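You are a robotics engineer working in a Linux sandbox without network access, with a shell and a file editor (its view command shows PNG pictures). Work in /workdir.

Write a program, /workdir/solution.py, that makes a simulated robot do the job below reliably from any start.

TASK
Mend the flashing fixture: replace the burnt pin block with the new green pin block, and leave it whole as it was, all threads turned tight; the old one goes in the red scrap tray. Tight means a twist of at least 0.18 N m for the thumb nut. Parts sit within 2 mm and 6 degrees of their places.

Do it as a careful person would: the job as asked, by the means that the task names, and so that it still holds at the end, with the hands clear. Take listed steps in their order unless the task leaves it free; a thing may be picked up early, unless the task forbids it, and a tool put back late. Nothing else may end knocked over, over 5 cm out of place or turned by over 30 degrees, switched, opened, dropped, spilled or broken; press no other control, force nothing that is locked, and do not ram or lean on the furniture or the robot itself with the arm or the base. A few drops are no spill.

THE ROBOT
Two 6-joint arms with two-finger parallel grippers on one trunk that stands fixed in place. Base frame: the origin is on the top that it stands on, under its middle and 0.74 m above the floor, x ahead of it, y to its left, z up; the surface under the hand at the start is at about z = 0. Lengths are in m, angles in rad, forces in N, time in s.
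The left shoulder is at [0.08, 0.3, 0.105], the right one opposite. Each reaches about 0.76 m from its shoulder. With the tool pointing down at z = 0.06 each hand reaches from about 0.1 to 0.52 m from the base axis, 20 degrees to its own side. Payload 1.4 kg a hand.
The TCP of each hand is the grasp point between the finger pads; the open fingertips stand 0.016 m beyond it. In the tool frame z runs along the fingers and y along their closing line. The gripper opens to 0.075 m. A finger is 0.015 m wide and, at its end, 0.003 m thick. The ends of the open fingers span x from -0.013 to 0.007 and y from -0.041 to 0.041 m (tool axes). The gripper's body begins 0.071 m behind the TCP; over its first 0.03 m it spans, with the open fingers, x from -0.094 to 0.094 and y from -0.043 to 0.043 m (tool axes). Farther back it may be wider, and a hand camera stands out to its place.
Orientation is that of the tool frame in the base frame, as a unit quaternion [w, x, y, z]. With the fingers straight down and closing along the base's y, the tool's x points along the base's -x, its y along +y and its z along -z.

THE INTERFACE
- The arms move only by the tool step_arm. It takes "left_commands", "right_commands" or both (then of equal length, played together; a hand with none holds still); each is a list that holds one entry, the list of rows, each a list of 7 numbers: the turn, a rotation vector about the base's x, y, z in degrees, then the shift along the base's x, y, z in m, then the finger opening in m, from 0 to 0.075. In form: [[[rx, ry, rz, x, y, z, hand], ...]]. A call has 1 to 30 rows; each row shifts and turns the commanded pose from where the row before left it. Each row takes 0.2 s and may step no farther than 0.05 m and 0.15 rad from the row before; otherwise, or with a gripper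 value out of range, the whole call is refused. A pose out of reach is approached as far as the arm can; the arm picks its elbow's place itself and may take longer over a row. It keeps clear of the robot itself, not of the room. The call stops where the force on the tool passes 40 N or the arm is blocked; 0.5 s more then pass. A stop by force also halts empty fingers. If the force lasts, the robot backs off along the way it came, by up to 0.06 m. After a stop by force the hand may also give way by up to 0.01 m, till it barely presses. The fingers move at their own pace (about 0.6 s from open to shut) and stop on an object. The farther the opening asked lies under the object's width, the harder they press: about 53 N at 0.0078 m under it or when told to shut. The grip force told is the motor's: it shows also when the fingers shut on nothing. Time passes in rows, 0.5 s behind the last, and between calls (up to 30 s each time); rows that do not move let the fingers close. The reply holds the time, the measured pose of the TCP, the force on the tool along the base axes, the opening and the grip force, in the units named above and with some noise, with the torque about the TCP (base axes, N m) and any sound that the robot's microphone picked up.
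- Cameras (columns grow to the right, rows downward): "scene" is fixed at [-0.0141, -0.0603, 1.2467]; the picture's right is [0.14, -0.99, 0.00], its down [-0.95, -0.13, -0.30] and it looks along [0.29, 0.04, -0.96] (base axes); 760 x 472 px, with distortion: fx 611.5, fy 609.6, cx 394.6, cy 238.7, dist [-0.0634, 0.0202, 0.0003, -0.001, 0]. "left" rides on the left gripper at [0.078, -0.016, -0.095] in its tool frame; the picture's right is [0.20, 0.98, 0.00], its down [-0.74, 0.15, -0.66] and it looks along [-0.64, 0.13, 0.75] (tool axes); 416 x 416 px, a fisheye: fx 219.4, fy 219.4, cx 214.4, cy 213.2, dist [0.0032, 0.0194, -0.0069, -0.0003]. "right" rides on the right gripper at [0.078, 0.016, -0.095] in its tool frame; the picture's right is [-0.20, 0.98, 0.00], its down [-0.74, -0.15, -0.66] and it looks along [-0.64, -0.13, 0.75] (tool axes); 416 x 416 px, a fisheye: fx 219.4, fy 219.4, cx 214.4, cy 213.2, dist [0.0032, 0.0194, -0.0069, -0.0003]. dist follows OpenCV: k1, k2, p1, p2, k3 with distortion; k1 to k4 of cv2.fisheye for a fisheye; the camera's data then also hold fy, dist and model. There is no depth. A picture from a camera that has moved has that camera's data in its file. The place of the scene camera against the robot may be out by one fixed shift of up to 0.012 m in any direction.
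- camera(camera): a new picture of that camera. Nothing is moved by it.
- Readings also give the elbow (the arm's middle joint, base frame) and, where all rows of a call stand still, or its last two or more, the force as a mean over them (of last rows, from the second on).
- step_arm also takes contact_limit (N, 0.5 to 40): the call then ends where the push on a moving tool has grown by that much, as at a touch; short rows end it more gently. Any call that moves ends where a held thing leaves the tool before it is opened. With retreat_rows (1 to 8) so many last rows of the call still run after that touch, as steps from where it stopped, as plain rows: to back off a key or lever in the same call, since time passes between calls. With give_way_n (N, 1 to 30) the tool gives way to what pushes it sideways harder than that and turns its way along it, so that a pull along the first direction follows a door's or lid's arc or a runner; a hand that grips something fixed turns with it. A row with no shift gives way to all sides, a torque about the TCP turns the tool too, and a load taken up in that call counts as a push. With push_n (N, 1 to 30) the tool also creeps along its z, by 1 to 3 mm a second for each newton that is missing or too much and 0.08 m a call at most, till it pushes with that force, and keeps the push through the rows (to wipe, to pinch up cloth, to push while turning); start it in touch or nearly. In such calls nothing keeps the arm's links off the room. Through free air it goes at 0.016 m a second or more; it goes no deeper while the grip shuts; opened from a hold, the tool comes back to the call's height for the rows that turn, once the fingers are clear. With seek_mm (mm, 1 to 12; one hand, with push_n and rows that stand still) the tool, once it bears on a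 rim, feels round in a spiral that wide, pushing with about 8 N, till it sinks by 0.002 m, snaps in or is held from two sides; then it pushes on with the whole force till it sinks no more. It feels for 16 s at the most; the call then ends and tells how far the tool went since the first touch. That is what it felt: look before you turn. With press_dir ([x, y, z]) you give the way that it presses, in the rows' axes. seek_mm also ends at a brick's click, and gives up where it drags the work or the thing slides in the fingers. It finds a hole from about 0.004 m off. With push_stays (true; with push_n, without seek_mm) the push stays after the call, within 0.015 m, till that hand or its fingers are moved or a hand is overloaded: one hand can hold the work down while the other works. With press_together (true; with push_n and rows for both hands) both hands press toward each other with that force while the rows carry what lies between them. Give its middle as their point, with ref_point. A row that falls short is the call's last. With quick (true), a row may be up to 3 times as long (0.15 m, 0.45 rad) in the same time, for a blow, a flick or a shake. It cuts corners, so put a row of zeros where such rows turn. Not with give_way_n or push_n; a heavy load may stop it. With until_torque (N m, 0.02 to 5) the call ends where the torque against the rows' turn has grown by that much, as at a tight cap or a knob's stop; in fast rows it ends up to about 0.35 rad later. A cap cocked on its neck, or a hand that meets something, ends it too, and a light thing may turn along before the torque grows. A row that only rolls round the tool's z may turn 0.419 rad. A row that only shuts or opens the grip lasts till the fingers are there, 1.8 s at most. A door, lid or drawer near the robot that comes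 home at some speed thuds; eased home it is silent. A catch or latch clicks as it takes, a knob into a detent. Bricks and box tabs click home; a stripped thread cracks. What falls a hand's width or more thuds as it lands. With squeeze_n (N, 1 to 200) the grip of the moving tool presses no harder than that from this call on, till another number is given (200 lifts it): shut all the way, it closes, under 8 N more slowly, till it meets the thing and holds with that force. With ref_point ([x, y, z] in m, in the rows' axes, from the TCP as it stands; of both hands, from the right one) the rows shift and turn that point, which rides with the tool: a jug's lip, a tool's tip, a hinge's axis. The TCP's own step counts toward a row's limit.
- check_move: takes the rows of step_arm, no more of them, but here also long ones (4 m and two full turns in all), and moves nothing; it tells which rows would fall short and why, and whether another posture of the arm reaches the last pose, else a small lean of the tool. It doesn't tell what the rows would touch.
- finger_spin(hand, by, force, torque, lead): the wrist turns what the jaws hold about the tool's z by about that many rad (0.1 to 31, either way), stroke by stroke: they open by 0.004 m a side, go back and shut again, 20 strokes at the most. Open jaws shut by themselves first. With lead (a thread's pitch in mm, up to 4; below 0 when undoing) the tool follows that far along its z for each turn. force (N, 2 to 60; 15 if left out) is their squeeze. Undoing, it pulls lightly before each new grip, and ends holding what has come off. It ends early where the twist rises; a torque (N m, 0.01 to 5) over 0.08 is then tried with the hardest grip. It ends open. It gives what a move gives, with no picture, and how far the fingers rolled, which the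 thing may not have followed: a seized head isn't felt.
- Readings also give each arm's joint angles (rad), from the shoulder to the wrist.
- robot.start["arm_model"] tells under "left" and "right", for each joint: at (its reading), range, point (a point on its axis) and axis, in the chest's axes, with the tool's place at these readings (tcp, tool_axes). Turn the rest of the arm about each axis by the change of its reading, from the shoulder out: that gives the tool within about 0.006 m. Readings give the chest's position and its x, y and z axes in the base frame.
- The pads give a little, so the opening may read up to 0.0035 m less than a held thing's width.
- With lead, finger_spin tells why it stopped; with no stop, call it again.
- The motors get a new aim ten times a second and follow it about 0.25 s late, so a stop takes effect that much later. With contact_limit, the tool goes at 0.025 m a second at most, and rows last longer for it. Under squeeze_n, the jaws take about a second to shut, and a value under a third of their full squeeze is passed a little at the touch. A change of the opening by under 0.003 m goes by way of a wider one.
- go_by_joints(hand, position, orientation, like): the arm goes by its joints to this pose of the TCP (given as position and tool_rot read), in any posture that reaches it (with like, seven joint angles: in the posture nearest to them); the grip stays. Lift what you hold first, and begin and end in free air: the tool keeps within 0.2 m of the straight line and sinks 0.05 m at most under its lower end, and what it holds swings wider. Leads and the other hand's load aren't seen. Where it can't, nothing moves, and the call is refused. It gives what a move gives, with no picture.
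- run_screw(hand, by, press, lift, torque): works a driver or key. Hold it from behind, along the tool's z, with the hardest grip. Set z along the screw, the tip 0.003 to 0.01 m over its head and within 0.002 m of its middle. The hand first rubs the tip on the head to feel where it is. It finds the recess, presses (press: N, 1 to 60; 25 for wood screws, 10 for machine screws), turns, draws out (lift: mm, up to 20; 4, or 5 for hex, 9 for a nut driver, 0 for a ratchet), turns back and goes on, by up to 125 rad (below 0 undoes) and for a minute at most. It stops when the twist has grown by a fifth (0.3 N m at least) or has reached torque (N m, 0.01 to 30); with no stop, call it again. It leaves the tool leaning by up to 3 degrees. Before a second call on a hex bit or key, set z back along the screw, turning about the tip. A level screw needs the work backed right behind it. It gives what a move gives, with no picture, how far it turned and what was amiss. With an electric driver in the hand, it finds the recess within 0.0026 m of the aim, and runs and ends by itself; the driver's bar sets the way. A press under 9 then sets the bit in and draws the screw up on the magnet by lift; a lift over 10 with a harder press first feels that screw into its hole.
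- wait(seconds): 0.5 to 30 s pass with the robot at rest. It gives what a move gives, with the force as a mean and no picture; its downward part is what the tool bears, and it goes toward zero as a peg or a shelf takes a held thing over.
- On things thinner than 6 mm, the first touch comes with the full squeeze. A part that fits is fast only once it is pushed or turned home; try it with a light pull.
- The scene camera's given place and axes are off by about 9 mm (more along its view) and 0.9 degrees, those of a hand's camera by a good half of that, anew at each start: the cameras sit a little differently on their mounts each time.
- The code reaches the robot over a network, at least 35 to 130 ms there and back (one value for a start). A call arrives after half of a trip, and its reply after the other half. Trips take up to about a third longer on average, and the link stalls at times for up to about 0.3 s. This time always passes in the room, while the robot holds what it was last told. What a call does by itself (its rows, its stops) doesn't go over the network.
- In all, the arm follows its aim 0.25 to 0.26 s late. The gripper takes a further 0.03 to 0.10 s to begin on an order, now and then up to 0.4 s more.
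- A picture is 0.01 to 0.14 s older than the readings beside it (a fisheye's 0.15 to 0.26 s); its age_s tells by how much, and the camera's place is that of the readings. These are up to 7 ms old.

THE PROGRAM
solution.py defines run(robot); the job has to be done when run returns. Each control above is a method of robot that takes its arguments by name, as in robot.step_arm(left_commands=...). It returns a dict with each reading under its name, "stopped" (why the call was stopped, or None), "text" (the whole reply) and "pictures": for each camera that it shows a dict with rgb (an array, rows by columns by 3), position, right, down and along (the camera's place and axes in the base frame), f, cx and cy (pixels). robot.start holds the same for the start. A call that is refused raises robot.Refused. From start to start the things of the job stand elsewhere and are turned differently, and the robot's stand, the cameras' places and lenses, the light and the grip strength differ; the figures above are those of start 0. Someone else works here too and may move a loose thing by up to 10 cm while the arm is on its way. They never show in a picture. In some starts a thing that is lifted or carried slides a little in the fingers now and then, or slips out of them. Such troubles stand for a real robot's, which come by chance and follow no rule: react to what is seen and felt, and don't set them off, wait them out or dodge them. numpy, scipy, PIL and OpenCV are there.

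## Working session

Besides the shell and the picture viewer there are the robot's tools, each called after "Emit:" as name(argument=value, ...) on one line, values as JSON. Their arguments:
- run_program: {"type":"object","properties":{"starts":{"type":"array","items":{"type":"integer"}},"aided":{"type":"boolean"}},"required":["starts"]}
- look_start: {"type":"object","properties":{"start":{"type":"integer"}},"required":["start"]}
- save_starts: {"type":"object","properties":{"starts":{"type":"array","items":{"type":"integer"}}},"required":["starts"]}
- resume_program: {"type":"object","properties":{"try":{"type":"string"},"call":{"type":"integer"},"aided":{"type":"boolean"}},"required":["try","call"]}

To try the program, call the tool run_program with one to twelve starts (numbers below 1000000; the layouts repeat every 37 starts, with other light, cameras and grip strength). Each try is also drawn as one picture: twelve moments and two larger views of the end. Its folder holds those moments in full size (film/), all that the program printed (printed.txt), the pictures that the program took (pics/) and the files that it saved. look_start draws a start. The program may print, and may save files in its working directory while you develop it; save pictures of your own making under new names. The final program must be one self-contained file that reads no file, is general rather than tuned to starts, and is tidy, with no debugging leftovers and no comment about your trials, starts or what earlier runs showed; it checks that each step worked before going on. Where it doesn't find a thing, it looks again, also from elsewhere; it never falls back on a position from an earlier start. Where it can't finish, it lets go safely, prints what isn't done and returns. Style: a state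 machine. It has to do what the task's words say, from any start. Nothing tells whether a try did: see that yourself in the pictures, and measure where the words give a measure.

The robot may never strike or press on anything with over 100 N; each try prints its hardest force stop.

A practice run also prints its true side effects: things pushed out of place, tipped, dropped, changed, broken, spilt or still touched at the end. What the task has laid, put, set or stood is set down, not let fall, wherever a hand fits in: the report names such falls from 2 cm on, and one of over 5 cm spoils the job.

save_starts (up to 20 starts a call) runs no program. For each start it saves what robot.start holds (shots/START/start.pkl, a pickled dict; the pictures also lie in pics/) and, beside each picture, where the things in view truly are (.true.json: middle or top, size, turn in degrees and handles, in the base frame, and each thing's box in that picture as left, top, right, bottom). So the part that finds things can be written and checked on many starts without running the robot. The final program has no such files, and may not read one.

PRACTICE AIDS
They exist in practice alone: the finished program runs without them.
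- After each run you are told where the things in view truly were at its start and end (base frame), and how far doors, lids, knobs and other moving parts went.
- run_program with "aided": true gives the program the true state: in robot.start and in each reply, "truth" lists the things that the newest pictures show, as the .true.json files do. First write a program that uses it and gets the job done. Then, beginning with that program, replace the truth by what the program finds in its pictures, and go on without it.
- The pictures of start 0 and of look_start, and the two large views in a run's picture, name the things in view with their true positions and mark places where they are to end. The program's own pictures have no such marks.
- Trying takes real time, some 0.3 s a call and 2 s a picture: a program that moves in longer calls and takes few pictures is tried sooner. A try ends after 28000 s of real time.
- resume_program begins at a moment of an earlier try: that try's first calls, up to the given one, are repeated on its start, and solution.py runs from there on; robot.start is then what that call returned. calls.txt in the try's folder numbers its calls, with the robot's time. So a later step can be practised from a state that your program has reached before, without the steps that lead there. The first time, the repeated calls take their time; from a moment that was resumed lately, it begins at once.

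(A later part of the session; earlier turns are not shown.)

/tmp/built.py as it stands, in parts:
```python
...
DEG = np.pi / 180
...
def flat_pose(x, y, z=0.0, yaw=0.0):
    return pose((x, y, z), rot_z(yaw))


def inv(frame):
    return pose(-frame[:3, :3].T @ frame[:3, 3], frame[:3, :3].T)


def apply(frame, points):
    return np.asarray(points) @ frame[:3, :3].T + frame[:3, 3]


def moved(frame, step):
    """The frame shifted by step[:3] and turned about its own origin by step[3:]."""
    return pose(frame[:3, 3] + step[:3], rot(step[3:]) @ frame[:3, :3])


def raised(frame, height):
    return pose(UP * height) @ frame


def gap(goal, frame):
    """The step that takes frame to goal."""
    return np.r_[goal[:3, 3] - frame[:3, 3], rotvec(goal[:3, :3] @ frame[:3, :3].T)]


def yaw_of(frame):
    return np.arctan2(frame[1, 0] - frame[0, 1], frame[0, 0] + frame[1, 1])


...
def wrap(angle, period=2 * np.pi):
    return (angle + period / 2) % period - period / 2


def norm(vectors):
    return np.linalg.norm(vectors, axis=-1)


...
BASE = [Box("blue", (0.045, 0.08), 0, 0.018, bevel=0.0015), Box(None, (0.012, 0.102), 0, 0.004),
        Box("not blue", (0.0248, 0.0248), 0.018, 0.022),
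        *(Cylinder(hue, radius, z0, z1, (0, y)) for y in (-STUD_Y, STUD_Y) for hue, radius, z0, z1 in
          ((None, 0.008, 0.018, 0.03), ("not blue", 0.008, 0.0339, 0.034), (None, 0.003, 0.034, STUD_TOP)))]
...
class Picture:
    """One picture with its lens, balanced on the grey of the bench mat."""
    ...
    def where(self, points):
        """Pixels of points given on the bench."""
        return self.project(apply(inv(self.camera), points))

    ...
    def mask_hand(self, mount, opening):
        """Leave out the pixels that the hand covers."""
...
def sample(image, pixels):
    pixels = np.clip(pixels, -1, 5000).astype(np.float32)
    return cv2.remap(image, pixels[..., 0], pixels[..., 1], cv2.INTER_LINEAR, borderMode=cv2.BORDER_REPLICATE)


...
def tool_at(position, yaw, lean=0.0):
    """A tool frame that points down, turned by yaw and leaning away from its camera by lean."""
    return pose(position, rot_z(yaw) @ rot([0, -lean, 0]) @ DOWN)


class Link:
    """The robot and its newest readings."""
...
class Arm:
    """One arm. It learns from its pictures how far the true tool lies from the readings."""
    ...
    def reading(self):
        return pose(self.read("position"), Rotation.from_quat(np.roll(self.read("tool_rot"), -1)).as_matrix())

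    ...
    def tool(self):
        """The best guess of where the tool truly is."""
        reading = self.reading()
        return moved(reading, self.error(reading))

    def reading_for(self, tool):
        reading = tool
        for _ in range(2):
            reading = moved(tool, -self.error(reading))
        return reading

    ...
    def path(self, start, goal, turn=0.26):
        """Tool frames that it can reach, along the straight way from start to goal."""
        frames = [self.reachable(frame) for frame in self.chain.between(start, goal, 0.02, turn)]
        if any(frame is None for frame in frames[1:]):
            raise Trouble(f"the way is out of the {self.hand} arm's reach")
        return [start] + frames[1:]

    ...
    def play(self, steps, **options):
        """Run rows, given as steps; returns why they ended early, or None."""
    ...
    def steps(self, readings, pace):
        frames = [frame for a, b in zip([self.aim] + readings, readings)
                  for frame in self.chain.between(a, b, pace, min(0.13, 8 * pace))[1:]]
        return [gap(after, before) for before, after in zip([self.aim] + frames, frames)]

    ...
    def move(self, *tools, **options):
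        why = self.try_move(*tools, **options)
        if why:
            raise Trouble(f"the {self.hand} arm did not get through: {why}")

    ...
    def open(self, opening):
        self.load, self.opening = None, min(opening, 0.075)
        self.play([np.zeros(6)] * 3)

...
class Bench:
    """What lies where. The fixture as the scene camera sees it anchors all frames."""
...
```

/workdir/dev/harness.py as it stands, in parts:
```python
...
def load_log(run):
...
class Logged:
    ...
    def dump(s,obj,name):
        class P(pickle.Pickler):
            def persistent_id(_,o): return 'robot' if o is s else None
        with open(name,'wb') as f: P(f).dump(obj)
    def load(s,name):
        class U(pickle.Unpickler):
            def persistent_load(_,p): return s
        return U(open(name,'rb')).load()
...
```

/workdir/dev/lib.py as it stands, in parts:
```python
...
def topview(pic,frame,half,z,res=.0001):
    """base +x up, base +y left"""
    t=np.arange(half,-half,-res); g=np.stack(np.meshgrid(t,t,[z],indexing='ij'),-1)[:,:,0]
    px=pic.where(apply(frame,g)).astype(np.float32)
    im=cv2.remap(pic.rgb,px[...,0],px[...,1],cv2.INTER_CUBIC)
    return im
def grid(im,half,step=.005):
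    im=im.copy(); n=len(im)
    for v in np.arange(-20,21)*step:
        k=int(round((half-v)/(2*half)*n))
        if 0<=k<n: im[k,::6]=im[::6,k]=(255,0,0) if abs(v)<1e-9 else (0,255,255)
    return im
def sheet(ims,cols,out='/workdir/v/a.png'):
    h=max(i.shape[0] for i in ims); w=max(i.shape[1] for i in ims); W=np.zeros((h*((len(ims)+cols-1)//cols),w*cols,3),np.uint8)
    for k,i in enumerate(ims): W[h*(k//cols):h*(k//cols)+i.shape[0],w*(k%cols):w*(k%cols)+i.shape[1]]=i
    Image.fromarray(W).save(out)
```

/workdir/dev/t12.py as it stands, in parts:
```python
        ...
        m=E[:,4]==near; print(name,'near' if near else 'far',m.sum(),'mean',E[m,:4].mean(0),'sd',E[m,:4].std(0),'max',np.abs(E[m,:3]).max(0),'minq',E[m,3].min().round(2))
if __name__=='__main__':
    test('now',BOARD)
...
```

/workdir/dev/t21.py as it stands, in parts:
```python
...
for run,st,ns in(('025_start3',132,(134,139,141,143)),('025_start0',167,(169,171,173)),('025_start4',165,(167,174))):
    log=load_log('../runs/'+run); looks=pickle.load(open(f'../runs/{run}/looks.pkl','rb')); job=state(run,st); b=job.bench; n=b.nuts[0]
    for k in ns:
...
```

View /workdir/v/a.png

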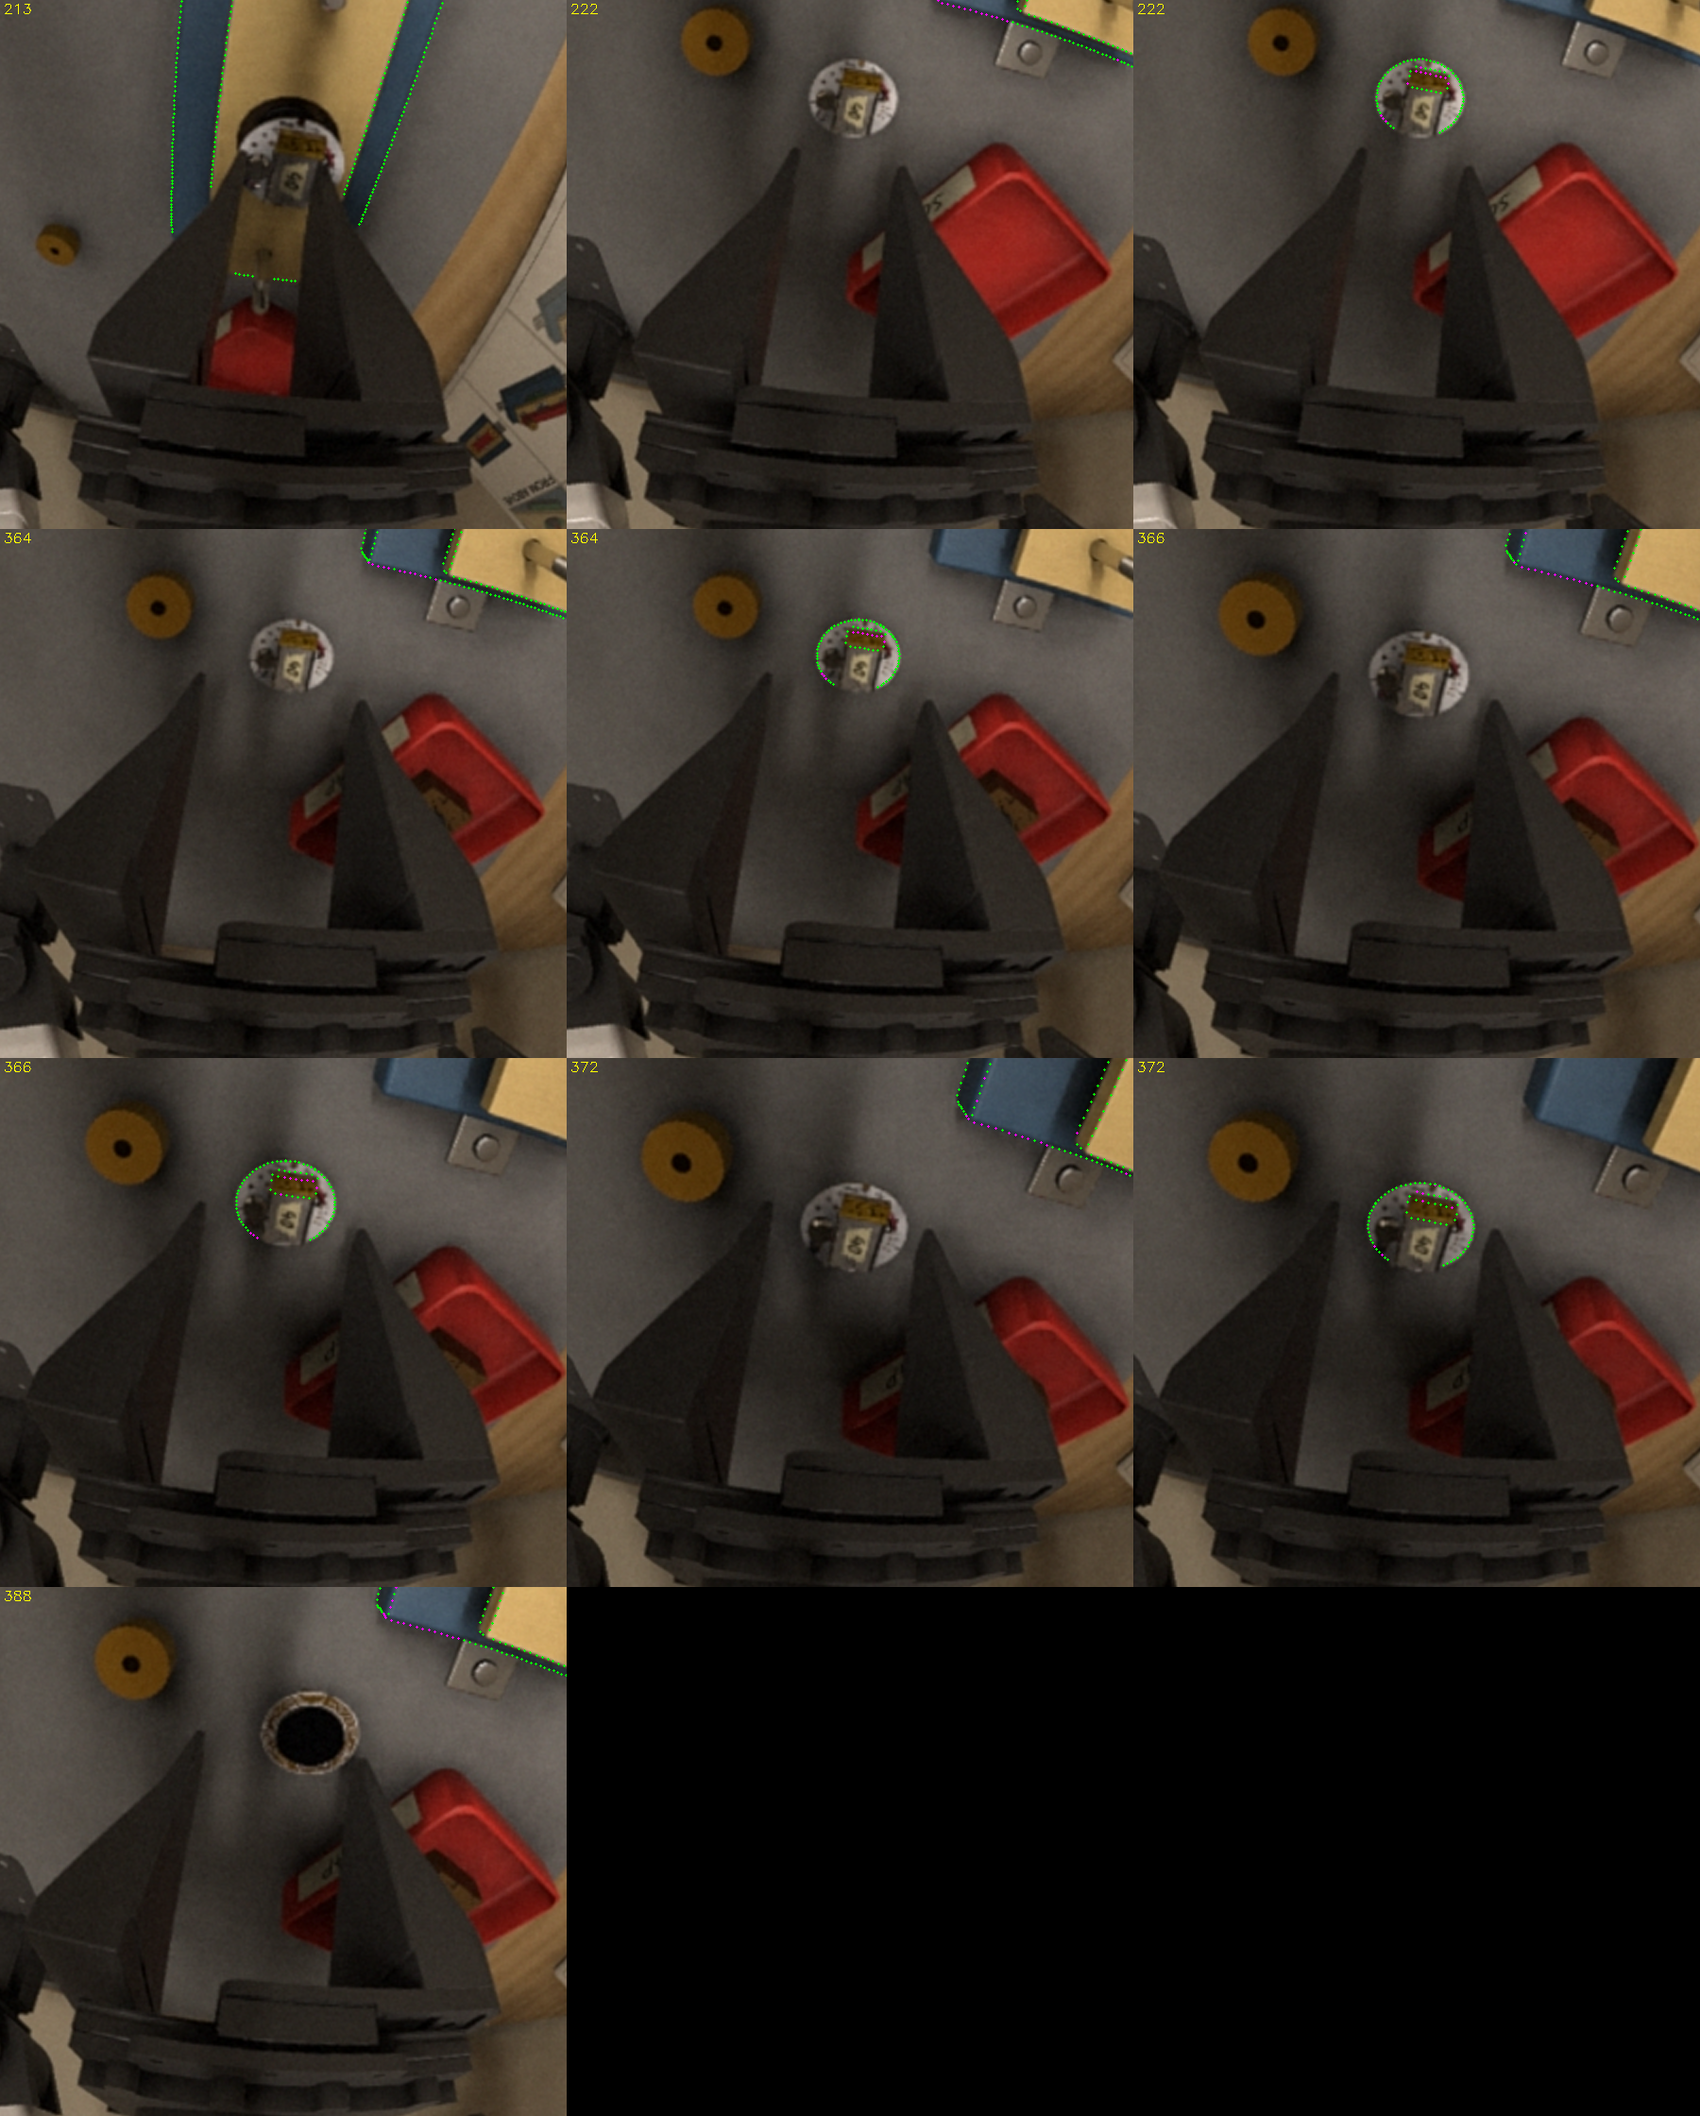

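```bash
cd /workdir/dev; cat > t17.py <<'E'
import pickle,sys,glob,re,numpy as np
np.set_printoptions(precision=1,suppress=True,linewidth=220)
rows={}
for run in sorted(glob.glob('/workdir/runs/027*')+glob.glob('/workdir/runs/022*')):
    log=pickle.load(open(run+'/log.pkl','rb'))
    for l in open(run+'/trace.txt'):
        m=re.match(r'\[(\d+)\] grasp (\w) (\w+ \w+)',l)
        if not m: continue
        i=int(m[1])+1; h={'l':'left','r':'right'}[m[2]]
        if i>=len(log): continue
        n,k,r=log[i]
        if 'squeeze_n' not in k: continue
        j=i-1
        while log[j][0]!='step_arm': j-=1
        d=(np.array(r[h+'_position'])-log[j][2][h+'_position'])*1000
        rows.setdefault(m[3],[]).append((run[-11:],i,d,r[h+'_opening'],r[h+'_position'][2]))
for p,v in rows.items():
    d=np.array([x[2] for x in v]); print(p,len(v),'mean',d.mean(0),'sd',d.std(0),'minz',d[:,2].min())
for x in rows['reference board']: print(x[0],x[1],x[2],x[3],round(x[4]*1000))
E
python t17.py; python - <<'E'
import pickle,glob
log=pickle.load(open('/workdir/runs/027_start54/log.pkl','rb'))
print(log[372][2].keys()); print(log[383][2]['text'][:900])
E
```

```text
red bridge 45 mean [ 0.1 -0.2 -0.5] sd [0.4 0.5 0.8] minz -2.2000000000000006
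reference board 51 mean [-0.3  0.  -0.4] sd [0.6 0.6 1. ] minz -3.599999999999999
nest plate 47 mean [-0.1 -0.1 -0.3] sd [0.5 0.5 0.7] minz -2.5999999999999983
burnt pin 24 mean [ 0.3  0.1 -0.3] sd [0.6 0.5 1. ] minz -2.0000000000000018
green pin 27 mean [ 0.  -0.2 -0.6] sd [0.5 0.5 0.7] minz -1.899999999999999
left thumb 22 mean [ 0.  -0.4 -0.6] sd [0.6 0.7 0.6] minz -1.7999999999999996
right thumb 21 mean [ 0.2  0.3 -0.9] sd [0.7 0.6 0.6] minz -1.9999999999999982
022_start17 165 [ 0.1 -0.1  0.1] 0.0223 58
022_start17 303 [-0.1 -0.6 -0.5] 0.0223 24
022_start37 174 [-1.8 -0.7 -0.5] 0.0225 62
022_start37 324 [-0.7  0.7 -1.7] 0.0227 23
022_start39 151 [-0.3  0.3  0. ] 0.0225 60
022_start39 323 [-1.  -1.2 -0.8] 0.0225 22
022_start40 191 [-0.3 -0.1 -0.1] 0.0227 59
022_start40 335 [ 0.1 -0.3 -1.1] 0.0223 23
022_start41 199 [-0.5 -0.2 -0.1] 0.0224 56
022_start42 174 [-1.4 -0.1  0. ] 0.0224 57
022_start44 194 [ 0.3 -0.7  0.5] 0.0257 57
022_start44 348 [ 0.3 -0.1 -1. ] 0.0227 22
022_start44 398 [0.9 1.  0.9] 0.0224 59
022_start45 186 [-0.7 -1.3  0.9] 0.0226 64
022_start45 342 [-0.5  0.4 -0.6] 0.0226 23
022_start46 176 [-1.3  0.5 -0.1] 0.0225 60
022_start46 327 [-0.1  0.2 -1.1] 0.0225 21
022_start47 197 [ 0.3 -1.4  1.4] 0.0226 61
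022_start47 354 [-0.5  1.3 -0.7] 0.0224 26
022_start48 208 [-0.6  0.7  0. ] 0.0226 59
022_start48 368 [-0.1  0.  -0.5] 0.0224 22
022_start53 209 [0.1 0.1 0.4] 0.0226 61
022_start53 384 [ 0.3 -0.8 -2. ] 0.0338 24
/027_start1 212 [0.1 0.3 0. ] 0.0227 58
/027_start1 377 [ 0.2 -0.6 -1.3] 0.0337 19
027_start42 166 [0.2 0.1 0.1] 0.0224 57
027_start42 343 [ 0.1 -0.2 -0.9] 0.0224 20
027_start49 197 [-0.2  0.2  0.1] 0.0227 59
027_start49 373 [-0.2  0.8 -0.6] 0.0224 22
027_start50 203 [-0.3  1.4 -0.2] 0.0226 58
027_start50 374 [ 0.8 -0.5 -1.6] 0.0226 20
027_start50 421 [-0.4  0.1  0.1] 0.0228 59
027_start50 467 [-0.5 -0.2  0.1] 0.0226 59
027_start51 188 [-0.5  0.   0. ] 0.0224 55
027_start51 342 [ 0.2 -0.3 -0.9] 0.0224 19
027_start52 202 [-0.1 -0.6  0.8] 0.0225 61
027_start52 365 [-0.2  0.   0.6] 0.0227 23
027_start54 211 [-1.1 -1.   0.5] 0.0228 58
027_start54 384 [-1.6  1.  -3.4] 0.0073 22
027_start55 201 [-1.3  0.5 -0.1] 0.0226 60
027_start55 372 [ 0.6  0.5 -1. ] 0.0226 21
027_start56 177 [-0.6  0.5  0. ] 0.0224 58
027_start56 321 [-0.5  0.5 -1.8] 0.0224 21
027_start57 205 [-0.2  0.2  0.1] 0.0226 60
027_start57 355 [ 0.3  0.3 -3.6] 0.0338 25
027_start57 405 [-1.2  0.4  0.7] 0.0254 60
027_start58 201 [0.1 0.4 0.2] 0.0226 57
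027_start58 368 [-0.1  0.5 -1.4] 0.0339 19
027_start59 234 [-1.1  0.4 -0.8] 0.0226 58
027_start59 400 [ 0.4 -1.1  0.1] 0.0259 25
027_start59 449 [-0.5  0.2 -0.1] 0.0226 57
dict_keys(['stopped', 'text', 'taken', 'truth', 'pictures'])
time_s: 721.3
left_position: [0.2239, -0.0967, 0.0258]
left_tool_rot: [0.011, 0.695, 0.718, -0.029]
left_wrist_force: [-0.7, -0.1, 0.1]
left_ft_torque: [0.01, -0.01, -0.01]
left_opening: 0.0498
left_gripper_force: 0.1
left_joint angles: [1.196, 0.796, 0.0, 1.101, 1.201, 1.527, -0.342]
left_elbow: [0.1363, 0.106, 0.2901]
right_position: [0.3976, -0.305, 0.1298]
right_tool_rot: [-0.002, 0.038, 0.999, 0.006]
right_wrist_force: [0.0, 0.5, 0.4]
right_ft_torque: [-0.01, -0.01, 0.02]
right_opening: 0.0512
right_gripper_force: 0.0
right_joint angles: [-0.028, 0.436, 0.0, 1.276, 1.435, 1.559, 0.047]
right_elbow: [0.1909, -0.3041, 0.3438]
left joints allow a turn about the tool's z of: [1.745, -2.443]
chest position: [0.0, 0.0, 0.1048]
chest axes: [[1.0, 0.0, 0.0], [0.0, 1.0, 0.0], [0.0, 0.0, 1.0]]
```

```bash
cd /workdir/dev; cat wrapper.py; cat ed.py; cat harness.py | head -70; cat ex6.py | head -30
```

```text
import sys; sys.path.insert(0,'/workdir/dev')
import devrun
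def run(robot):
    devrun.go(robot)
def sub(f,a,b):
    f='/workdir/dev/src/'+[x for x in __import__('os').listdir('/workdir/dev/src') if x.startswith(f)][0]
    s=open(f).read(); assert s.count(a)==1,(f,s.count(a),a); open(f,'w').write(s.replace(a,b))
def cut(f,a,z,b):
    """replace from a up to (not including) z"""
    f='/workdir/dev/src/'+[x for x in __import__('os').listdir('/workdir/dev/src') if x.startswith(f)][0]
    s=open(f).read(); assert s.count(a)==1,(f,s.count(a),a); i=s.index(a); j=s.index(z,i+1) if z else len(s); open(f,'w').write(s[:i]+b+s[j:])
"""Development wrapper: logs every call, and can replay a log."""
import pickle,os
def load_log(run):
    import glob,numpy as np
    from PIL import Image
    log=pickle.load(open(run+'/log.pkl','rb')); cams=[(k['camera'],r) for n,k,r in log if n=='camera']
    fs=sorted(glob.glob(run+'/pics/*.png'),key=lambda f:int(os.path.basename(f).split('_')[0])); fs=fs[len(fs)-len(cams):]
    for f,(c,r) in zip(fs,cams):
        assert f.endswith(c+'.png'),(f,c)
        if r['pictures'][c]['rgb'] is None: r['pictures'][c]['rgb']=np.asarray(Image.open(f).convert('RGB'))
    return log
class Logged:
    def __init__(s,robot):
        s.robot=robot; s.start=robot.start; s.Refused=robot.Refused; s.log=[('start',{},robot.start)]
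    def __getattr__(s,name):
        if name.startswith('__'): raise AttributeError(name)
        def f(**k):
            r=getattr(s.robot,name)(**k); q=r
            if name=='camera':
                q=dict(r,pictures={c:dict(p,rgb=None) for c,p in r['pictures'].items()})
            s.log.append((name,k,q)); return r
        return f
    def save(s): pickle.dump(s.log,open('log.pkl','wb'))
    def truth(s,name):
        for e in s.log[::-1]:
            t=e[-1].get('truth')
            if t:
                t=[x for x in (t['things'] if isinstance(t,dict) else t) if x['name']==name and 'centre' in x]
                if t: return t
    def dump(s,obj,name):
        class P(pickle.Pickler):
            def persistent_id(_,o): return 'robot' if o is s else None
        with open(name,'wb') as f: P(f).dump(obj)
    def load(s,name):
        class U(pickle.Unpickler):
            def persistent_load(_,p): return s
        return U(open(name,'rb')).load()
class Replay:
    """Plays a log back, whatever is asked."""
    class Refused(Exception): pass
    def __init__(s,path): s.log=load_log(os.path.dirname(path)); s.start=s.log[0][2]; s.i=0
    def __getattr__(s,name):
        if name.startswith('__'): raise AttributeError(name)
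        def f(**k):
            s.i+=1; assert s.log[s.i][0]==name,(s.i,name,s.log[s.i][0]); return s.log[s.i][2]
        return f
from lib import *
import devrun
def go(job,r):
    b=job.bench
    def drive(state,until):
        while state and not until(state):
            name=state.__name__; n=len(r.log)-1; r.dump((job,name,n),f'st/{n:04d}_{name}.pkl'); state=job.advance(state); p=job.part
            if name not in('choose','deliver','unscrew'): print(f"[{n}] {name} {job.arm.hand[0]} {p.name} lie{p.lie} {job.link.reply.get('time_s',0):.0f}s",None if p.frame is None else (p.frame[:3,3]*1000,round(yaw_of(p.frame)/DEG)),devrun.tstr(r,p.name),flush=True)
            if sum(job.troubles.values())>=6 or max(job.visits.values())>=12: return None
        return state
    s=drive(job.choose,lambda s:s==job.choose and not b.on_fixture(b.nuts[0].frame) and not b.on_fixture(b.nuts[1].frame))
    b.scrapped=True; b.old.seated=False; b.old.frame=raised(b.tray.frame,.004); b.new.seated=True
    print('--- pretend overturned')
    b.nuts[0].lay(OVERTURNED)
    s=drive(job.choose,lambda s:s==job.screw)
    if s is None: return
    b.nuts[0].tight=True
    print('--- pretend overturned, then forget')
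    n=b.nuts[1]; n.lay(OVERTURNED)
    s=drive(job.choose,lambda s:s==job.check and n.lie==ON_SIDE)
    if s is None: return
    n.lay(UPRIGHT); n.frame=pose((.02,.02,0))@n.frame
    for arm in job.arms:
        for v in job.VIEWS: job.view(arm,*v); job.look()
    job.view(job.arm,*job.VIEWS[0])
    drive(job.check,lambda s:s==job.screw)
```

```bash
cd /workdir; cat > solution.py <<'E'
import sys; sys.path.insert(0,'/workdir/dev')
from lib import *
def run(robot):
    link=Link(robot); arms=[Arm(link,'left'),Arm(link,'right')]
    for arm,(x,y,yaw) in ((arms[0],(0.223,-0.096,90)),(arms[0],(0.30,0.0,-90)),(arms[1],(0.147,-0.135,90))):
        t=tool_at((x,y,0.12),yaw*DEG) if yaw>0 and arm is arms[1] else tool_at((x,y,0.12),-90*DEG)
        arm.move(*arm.path(arm.tool(),t)[1:])
        for pace,zeros in ((0.003,0),(0.003,0),(0.003,0),(0.0015,0),(0.0015,0),(0.003,3),(0.003,3),(0.003,6)):
            t2=moved(t,np.r_[np.random.randn(2)*0.001,0,0,0,0])
            st=arm.steps([arm.reading_for(f) for f in (raised(t2,0.007),t2)],pace)+[np.zeros(6)]*(1+zeros)
            arm.play(st); out=[gap(arm.reading(),t2)[:3]*1000]; t0=link.reply['time_s']
            for k in range(4):
                arm.play([np.zeros(6)]); out.append(gap(arm.reading(),t2)[:3]*1000)
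            print(arm.hand[0],pace,zeros,*[o.round(1) for o in out],round(link.reply['time_s']-t0,1))
        arm.move(*arm.path(arm.tool(),arm.home)[1:])
E
```

```text
(no output)
```

Emit:
run_program(starts=[54], aided=true)

```text
start 54: the program ran to its end; ended at 163 s after 126 calls; force stops 0; side effects: none; picture: runs/028_start54/film.png
truly, at the start (base frame, m): green pin block middle [0.173, 0.227, 0.009], turned 19.0 degrees; nest plate middle [0.3, 0.04, 0.037], turned -90.0 degrees; reference board middle [0.3, 0.04, 0.041], turned -90.0 degrees; red bridge middle [0.3, 0.04, 0.05], turned -90.0 degrees; thumb nut middle [0.3, 0.096, 0.066], turned -90.0 degrees; thumb nut middle [0.3, -0.016, 0.066], turned -90.0 degrees; burnt pin block middle [0.3, 0.04, 0.027], turned -90.0 degrees; red scrap tray top [0.321, -0.166, 0.004], turned -120.0 degrees; white plug middle [0.351, 0.295, 0.005], turned -90.0 degrees; white plug middle [0.351, 0.341, 0.005], turned -90.0 degrees; blue plug middle [0.348, 0.395, 0.005], turned -90.0 degrees; blue plug middle [0.347, 0.441, 0.005], turned -90.0 degrees; red scrap tray middle [0.321, -0.166, 0.014], turned -120.0 degrees; docked watch head middle [0.469, 0.47, 0.051], turned -20.0 degrees; white lead middle [0.229, 0.318, 0.002]; red plug middle [0.348, 0.495, 0.005], turned -90.0 degrees
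truly, at the end (base frame, m): green pin block middle [0.173, 0.227, 0.009], turned 19.0 degrees; nest plate middle [0.3, 0.04, 0.037], turned -90.0 degrees; reference board middle [0.3, 0.04, 0.041], turned -90.0 degrees; red bridge middle [0.3, 0.04, 0.05], turned -90.0 degrees; thumb nut middle [0.3, 0.096, 0.066], turned -90.0 degrees; thumb nut middle [0.3, -0.016, 0.066], turned -90.0 degrees; burnt pin block middle [0.3, 0.04, 0.027], turned -90.0 degrees; red scrap tray top [0.321, -0.166, 0.004], turned -120.0 degrees; white plug middle [0.351, 0.295, 0.005], turned -90.0 degrees; white plug middle [0.351, 0.341, 0.005], turned -90.0 degrees; blue plug middle [0.348, 0.395, 0.005], turned -90.0 degrees; blue plug middle [0.347, 0.441, 0.005], turned -90.0 degrees; docked watch head middle [0.469, 0.47, 0.051], turned -20.0 degrees; red scrap tray middle [0.321, -0.166, 0.014], turned -120.0 degrees; white lead middle [0.229, 0.318, 0.002]; red plug middle [0.348, 0.495, 0.005], turned -90.0 degrees
l 0.003 0 [-3.3  5.7 -8. ] [-3.3  5.7 -8. ] [-3.2  5.7 -8. ] [-3.2  5.8 -7.9] [-3.2  5.8 -7.9] 3.2
l 0.003 0 [-2.5  5.3 -9.9] [-2.4  5.2 -9.8] [-2.4  5.2 -9.8] [-2.4  5.2 -9.8] [-2.4  5.3 -9.8] 3.1
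l 0.003 0 [-3.3  5.8 -9. ] [-3.2  5.8 -9. ] [-3.2  5.8 -9. ] [-3.2  5.8 -8.9] [-3.2  5.8 -8.9] 3.1
l 0.0015 0 [-2.8  6.  -7.6] [-2.7  5.8 -7.7] [-2.7  5.9 -7.6] [-2.7  5.9 -7.6] [-2.7  5.9 -7.6] 3.2
l 0.0015 0 [-2.6  6.3 -8.4] [-2.   6.6 -9.4] [-1.9  6.6 -9.3] [-1.9  6.6 -9.3] [-1.9  6.7 -9.3] 3.1
l 0.003 3 [-2.8  6.  -5.9] [-2.8  6.  -5.9] [-2.8  6.  -6. ] [-2.8  6.  -6. ] [-2.8  6.  -6. ] 3.1
l 0.003 3 [-2.9  5.6 -8.8] [-2.9  5.7 -8.8] [-2.9  5.7 -8.8] [-2.9  5.7 -8.7] [-2.9  5.7 -8.7] 3.1
l 0.003 6 [-2.7  6.7 -7.5] [-2.7  6.8 -7.5] [-2.7  6.8 -7.5] [-2.7  6.8 -7.5] [-2.7  6.8 -7.4] 3.1
l 0.003 0 [-2.5  6.8 -5.2] [-2.4  6.8 -5.3] [-2.5  6.8 -5.3] [-2.5  6.8 -5.4] [-2.5  6.8 -5.4] 3.1
l 0.003 0 [-2.6  7.2 -5.5] [-2.5  6.7 -5.3] [-2.6  6.7 -5.3] [-2.6  6.8 -5.3] [-2.6  6.8 -5.4] 3.1
l 0.003 0 [-2.3  7.1 -6.7] [-2.3  7.1 -6.7] [-2.4  7.1 -6.6] [-2.4  7.1 -6.6] [-2.4  7.1 -6.6] 3.1
l 0.0015 0 [-2.7  7.2 -5.5] [-2.6  7.2 -5.5] [-2.7  7.2 -5.5] [-2.7  7.2 -5.6] [-2.7  7.2 -5.6] 3.1
l 0.0015 0 [-1.1  6.9 -5.8] [-1.1  6.9 -5.8] [-1.1  6.9 -5.8] [-1.1  6.9 -5.8] [-1.1  6.9 -5.8] 3.1
l 0.003 3 [-1.7  5.7 -5.7] [-1.7  5.7 -5.7] [-1.7  5.7 -5.8] [-1.7  5.7 -5.8] [-1.7  5.7 -5.9] 3.1
l 0.003 3 [-1.2  6.  -5.1] [-1.2  6.  -5.2] [-1.2  6.1 -5.2] [-1.2  6.1 -5.2] [-1.2  6.1 -5.3] 3.1
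l 0.003 6 [-2.2  6.8 -6.6] [-2.2  6.8 -6.7] [-2.2  6.8 -6.7] [-2.2  6.9 -6.7] [-2.3  6.9 -6.7] 3.1
r 0.003 0 [-1.7 -0.5  0.9] [-1.7 -0.4  0.9] [-1.7 -0.4  0.9] [-1.7 -0.5  0.8] [-1.7 -0.5  0.8] 3.1
r 0.003 0 [-1.5 -0.8 -1.2] [-1.5 -0.7 -1.3] [-1.5 -0.7 -1.3] [-1.5 -0.7 -1.3] [-1.5 -0.8 -1.3] 3.1
r 0.003 0 [-0.7 -1.  -0.9] [-0.7 -1.  -0.9] [-0.7 -1.  -1. ] [-0.7 -1.  -1. ] [-0.7 -1.  -1. ] 3.1
r 0.0015 0 [-1.3 -0.  -0.6] [-1.3  0.1 -0.6] [-1.3 -0.  -0.7] [-1.3 -0.  -0.7] [-1.3 -0.  -0.7] 3.1
r 0.0015 0 [-1.6  0.6  0.2] [-1.6  0.6  0.1] [-1.6  0.6  0.1] [-1.6  0.5  0.1] [-1.6  0.5  0. ] 3.1
r 0.003 3 [-1.4 -0.7 -0.3] [-1.4 -0.7 -0.3] [-1.4 -0.8 -0.3] [-1.4 -0.8 -0.3] [-1.4 -0.8 -0.4] 3.1
r 0.003 3 [-1.6 -0.6  0.3] [-1.6 -0.6  0.2] [-1.6 -0.6  0.2] [-1.6 -0.7  0.2] [-1.6 -0.7  0.2] 3.1
r 0.003 6 [-0.7  0.  -0.3] [-0.7  0.  -0.3] [-0.7  0.  -0.3] [-0.7 -0.1 -0.4] [-0.7 -0.1 -0.4] 3.1
```

```bash
cd /workdir/dev; cp wrapper.py ../solution.py; cat sv.py; cat > bd.py <<'E'
"""dataset of pictures that show the board, with truth in the program's frame"""
from lib import *
from harness import load_log
import re,os
out=[]
for run in sorted(glob.glob('/workdir/runs/027*')+glob.glob('/workdir/runs/022*')):
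    log=load_log(run); looks=pickle.load(open(run+'/looks.pkl','rb'))
    spans=[]; L=[l for l in open(run+'/trace.txt') if re.match(r'\[\d+\] \w+ [lr] ',l)]
    for a,b in zip(L,L[1:]):
        if 'reference board' in a: spans.append((int(a[1:a.index(']')]),int(b[1:b.index(']')]),a.split()[1]))
    t0=[x for x in log[0][2]['truth'] if x['name']=='nest plate' and 'centre' in x] if isinstance(log[0][2]['truth'],list) else None
    if t0 is None: t0=[x for x in log[0][2]['truth']['things'] if x['name']=='nest plate' and 'centre' in x]
    true_base=flat_pose(*t0[0]['centre'][:2],0,0)
    seen={}
    for K in looks:
        if K['n'] not in seen and len(K['parts'][0][0])==len(BASE): seen[K['n']]=K
    for n,K in seen.items():
        st=[s for a,b,s in spans if a<n<=b]
        if not st: continue
        rep=log[n][2]; t=rep['truth']; t=[x for x in (t['things'] if isinstance(t,dict) else t) if x['name']=='reference board' and 'centre' in x]
        if not t: continue
        base=K['parts'][0][1]; t=t[0]
        fr=base@inv(true_base)@flat_pose(t['centre'][0],t['centre'][1],t['centre'][2]-0.004,(t['yaw']+90)*DEG)
        out.append(dict(run=run[14:],n=n,state=st[0],shot=rep['pictures'][log[n][1]['camera']],camera=K['camera'],mount=K['mount'],opening=K['opening'],truth=fr,tilt=t['tilt'],load=K['load'],hold=K['hold'],tool=K['tool'],q=K['quality'],base=base,parts=K['parts'],others=K['others'],raw=t))
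pickle.dump(out,open('/tmp/bd.pkl','wb')); print(len(out),Counter(o['state'] for o in out)); print(out[0]['raw'],out[5]['raw'])
E
python bd.py
```

```text
"""load a dumped state"""
from lib import *
import lib,builtins
def state(run,n):
    f=sorted(glob.glob(f'/workdir/runs/{run}/st/{n:04d}_*.pkl'))[0]
    class R:
        class Refused(Exception): pass
    class U(pickle.Unpickler):
        def persistent_load(_,p): return R()
    return U(open(f,'rb')).load()[0]
def picture(log,looks,n):
    L=[l for l in looks if l['n']==n][-1]; _,k,rep=log[n]
    p=Picture(rep['pictures'][k['camera']]); p.mask_hand(L['mount'],L['opening']); p.camera=L['camera']; return p
442 Counter({'pick': 163, 'seat': 106, 'verify': 62, 'grasp': 50, 'check': 32, 'park': 24, 'find': 5})
{'name': 'reference board', 'centre': [0.3, 0.04, 0.041], 'size': [0.035, 0.035, 0.008], 'yaw': -90.0, 'tilt': 0, 'foot_top_z': [0.037, 0.045]} {'name': 'reference board', 'centre': [0.239, -0.087, 0.004], 'size': [0.035, 0.035, 0.008], 'yaw': -91.0, 'tilt': 0, 'foot_top_z': [0.0, 0.008]}
```

```bash
cd /workdir/dev; cat > bd2.py <<'E'
from lib import *
D=pickle.load(open('/tmp/bd.pkl','rb'))
def pic(d):
    p=Picture(d['shot']); p.mask_hand(d['mount'],d['opening']); p.camera=d['camera']; return p
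if __name__=='__main__':
    import random; random.seed(int(sys.argv[1]))
    ims=[]
    for st in('pick','seat','verify'):
        c=[d for d in D if d['state']==st and d['tilt']<2 and norm(d['camera'][:3,3]-d['truth'][:3,3])<(0.17 if st=='verify' else 0.14)]
        for d in random.sample(c,4):
            im=topview(pic(d),d['truth'],0.021,0.008,0.0001); im=np.clip(im*(230/np.percentile(im,99)),0,255).astype(np.uint8)
            im=grid(im,0.021); cv2.putText(im,f"{d['run']} {d['n']} {st}",(3,14),0,.5,(255,255,0),1); ims.append(im)
    sheet(ims,4)
E
python bd2.py 1
```

```text
(no output)
```

View /workdir/v/a.png

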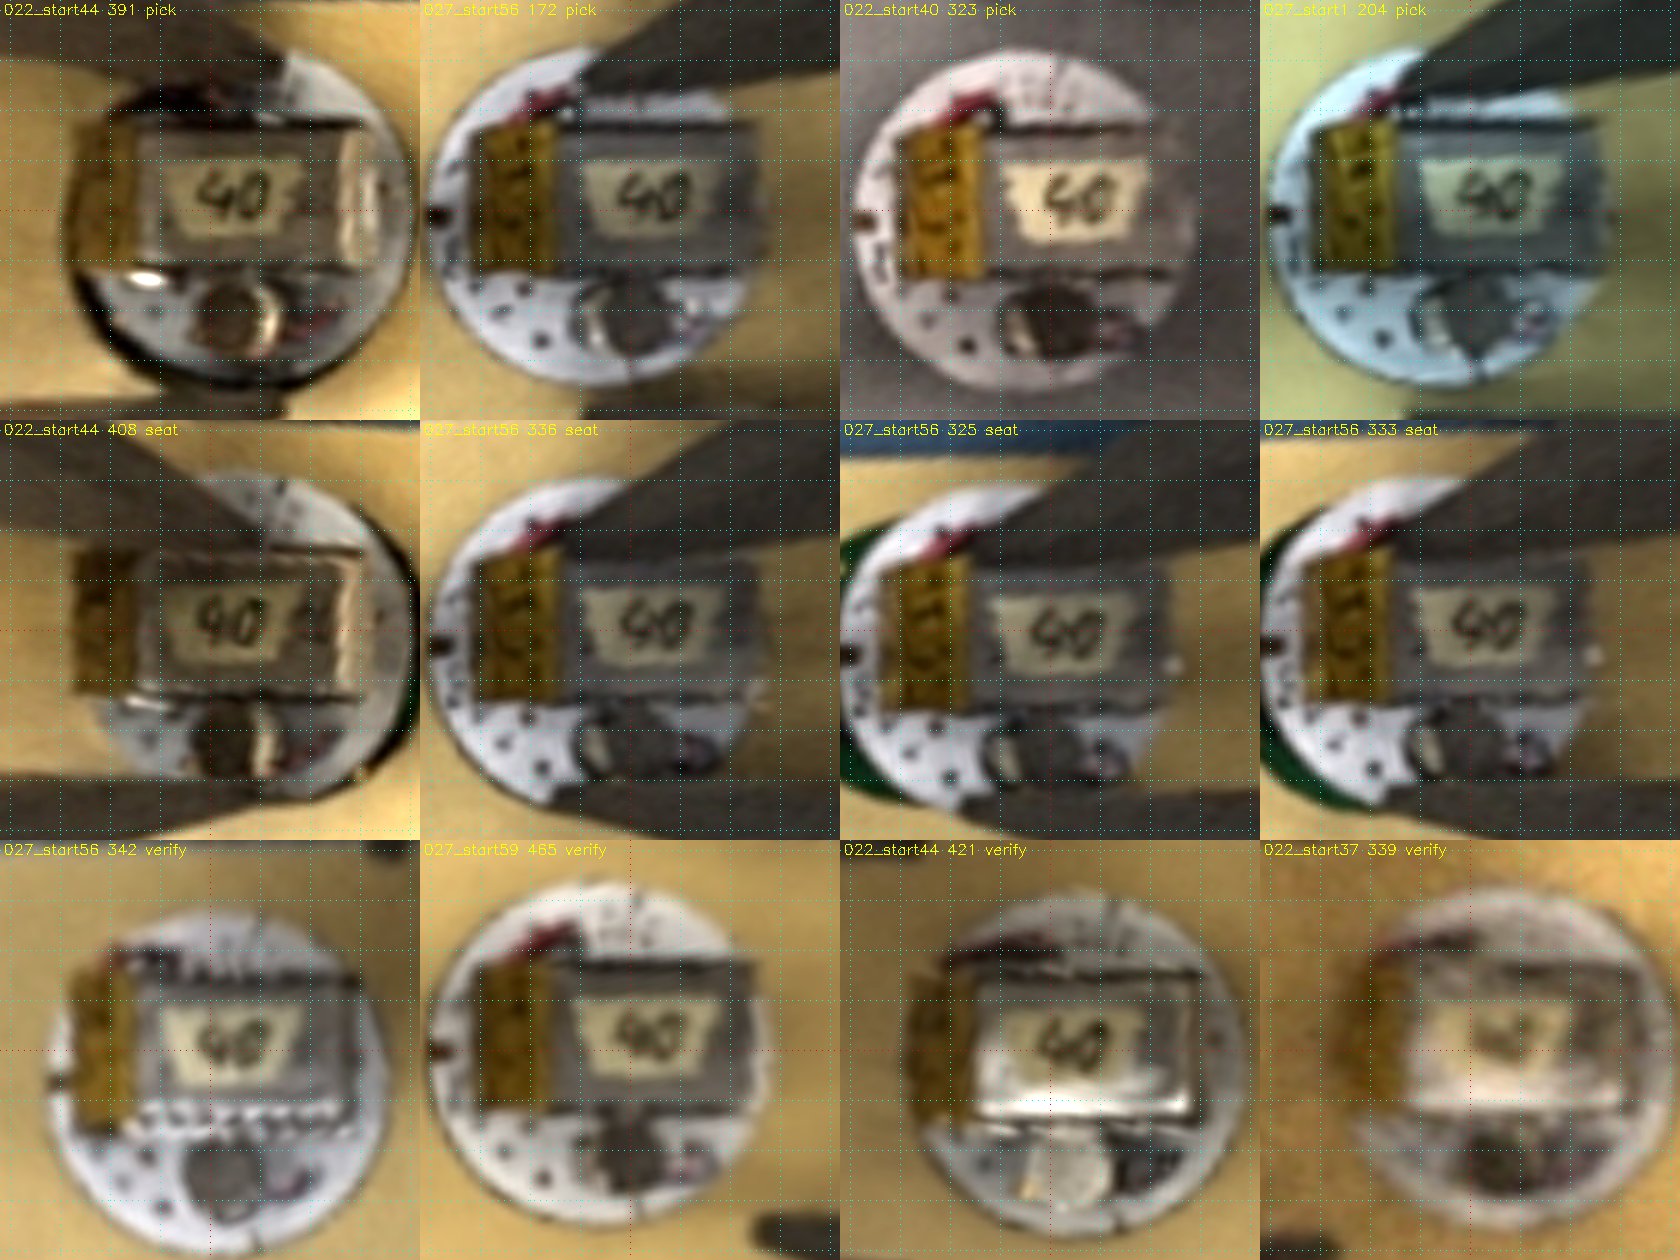

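```bash
cd /workdir/dev; cat > bd3.py <<'E'
from bd2 import *
G=np.stack(np.meshgrid(np.arange(-0.0085,0.0106,0.0004),np.arange(-0.013,0.0151,0.0004),[0.008],indexing='ij'),-1)[:,:,0]
def turn(p,frame,mode,reach=12):
    ts=np.arange(-reach,reach+.1,1)*DEG; sc=[]
    img=np.log(cv2.GaussianBlur(p.image,(0,0),mode.get('blur',0.5))+mode.get('eps',0.15))
    clear=cv2.erode(p.clear.astype(np.uint8),np.ones((mode.get('er',3),)*2)).astype(np.float32)
    for t in ts:
        px=p.where(apply(frame@flat_pose(0,0,0,t),G)); v=sample(img,px); seen=sample(clear,px)
        s=0
        for ax in(0,1):
            g=np.gradient(v,axis=ax)*seen[...,None]
            if mode.get('sat'): g=g/np.sqrt(1+(norm(g)[...,None]/mode['sat'])**2)
            s+=mode.get('w',(1,1))[ax]*(norm(g.sum(1-ax))**mode.get('pw',2)).sum()
        sc.append(s)
    sc=np.array(sc); k=int(np.clip(sc.argmax(),1,len(sc)-2)); a,b,c=sc[k-1:k+2]
    return ts[k]+DEG*np.clip(0.5*(a-c)/min(a-2*b+c,-1e-12),-1,1)
if __name__=='__main__':
    np.random.seed(0)
    S=[d for d in D if d['tilt']<8 and d['q']>.55]; P=[pic(d) for d in S]; N=np.random.randn(len(S),3)*[.0006,.0006,3*DEG]
    near=np.array([norm(d['camera'][:3,3]-d['truth'][:3,3]) for d in S]); held=np.array([d['load'] is not None for d in S])
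    ver=np.array([d['state']=='verify' for d in S])
    def rep(name,e):
        print(name,*[f"{n}({m.sum()}): mean {e[m].mean():.2f} sd {e[m].std():.2f} max {np.abs(e[m]).max():.1f} |" for n,m in(('held',held),('near',~held&~ver&(near<.15)),('far',~held&~ver&(near>=.15)),('verify',ver))])
    if len(sys.argv)>1:
        e=[]
        for d,p,n in zip(S,P,N):
            f=d['truth']@flat_pose(n[0],n[1],0,n[2]); fit=Fit(p,lambda s:inv(p.camera)@moved(f,s),Bench.FLAT,[(BOARD,np.eye(4))]); e.append(wrap(yaw_of(moved(f,fit.step))-yaw_of(d['truth']))/DEG)
        rep('edges',np.array(e))
    for mode in ({},{'pw':3},{'pw':4},{'sat':.1},{'sat':.1,'pw':4},{'sat':.05,'pw':4},{'sat':.05,'pw':4,'blur':.3},{'w':(1,0),'sat':.1,'pw':4},{'w':(0,1),'sat':.1,'pw':4}):
        e=np.array([(turn(p,d['truth']@flat_pose(n[0],n[1],0,n[2]),mode)+n[2])/DEG for d,p,n in zip(S,P,N)]); rep(str(mode),e)
E
python bd3.py 1
```

```text
edges held(180): mean -0.76 sd 1.28 max 4.6 | near(70): mean -0.39 sd 0.90 max 2.3 | far(112): mean -0.18 sd 1.14 max 3.8 | verify(62): mean -0.28 sd 1.00 max 2.5 |
{} held(180): mean -1.70 sd 1.59 max 11.0 | near(70): mean 0.23 sd 1.66 max 8.5 | far(112): mean -0.09 sd 1.51 max 7.4 | verify(62): mean -0.62 sd 1.87 max 8.5 |
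{'pw': 3} held(180): mean -1.59 sd 1.56 max 11.0 | near(70): mean 0.37 sd 1.44 max 8.4 | far(112): mean 0.15 sd 1.39 max 6.3 | verify(62): mean -0.86 sd 2.78 max 8.5 |
{'pw': 4} held(180): mean -1.48 sd 1.70 max 11.0 | near(70): mean 0.53 sd 1.49 max 8.5 | far(112): mean 0.23 sd 1.63 max 7.6 | verify(62): mean -0.75 sd 3.43 max 9.9 |
{'sat': 0.1} held(180): mean -1.28 sd 2.16 max 11.0 | near(70): mean -0.29 sd 2.14 max 12.0 | far(112): mean -0.33 sd 1.63 max 7.4 | verify(62): mean -0.54 sd 1.31 max 3.8 |
{'sat': 0.1, 'pw': 4} held(180): mean -1.10 sd 2.16 max 10.4 | near(70): mean -0.02 sd 1.71 max 10.6 | far(112): mean -0.24 sd 1.95 max 9.2 | verify(62): mean -0.11 sd 2.81 max 11.9 |
{'sat': 0.05, 'pw': 4} held(180): mean -0.84 sd 2.75 max 10.7 | near(70): mean -0.20 sd 2.38 max 11.9 | far(112): mean -0.40 sd 2.31 max 9.8 | verify(62): mean 0.08 sd 3.24 max 12.7 |
{'sat': 0.05, 'pw': 4, 'blur': 0.3} held(180): mean -1.05 sd 2.23 max 10.2 | near(70): mean -0.14 sd 1.92 max 11.9 | far(112): mean -0.22 sd 1.96 max 9.4 | verify(62): mean 0.26 sd 2.48 max 11.7 |
{'w': (1, 0), 'sat': 0.1, 'pw': 4} held(180): mean -1.32 sd 2.57 max 14.0 | near(70): mean 0.19 sd 1.89 max 9.3 | far(112): mean -0.19 sd 2.44 max 9.5 | verify(62): mean -0.11 sd 3.98 max 12.9 |
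{'w': (0, 1), 'sat': 0.1, 'pw': 4} held(180): mean -1.36 sd 6.39 max 18.7 | near(70): mean -2.54 sd 4.40 max 15.5 | far(112): mean -4.31 sd 5.47 max 16.3 | verify(62): mean -1.67 sd 3.83 max 12.8 |
```

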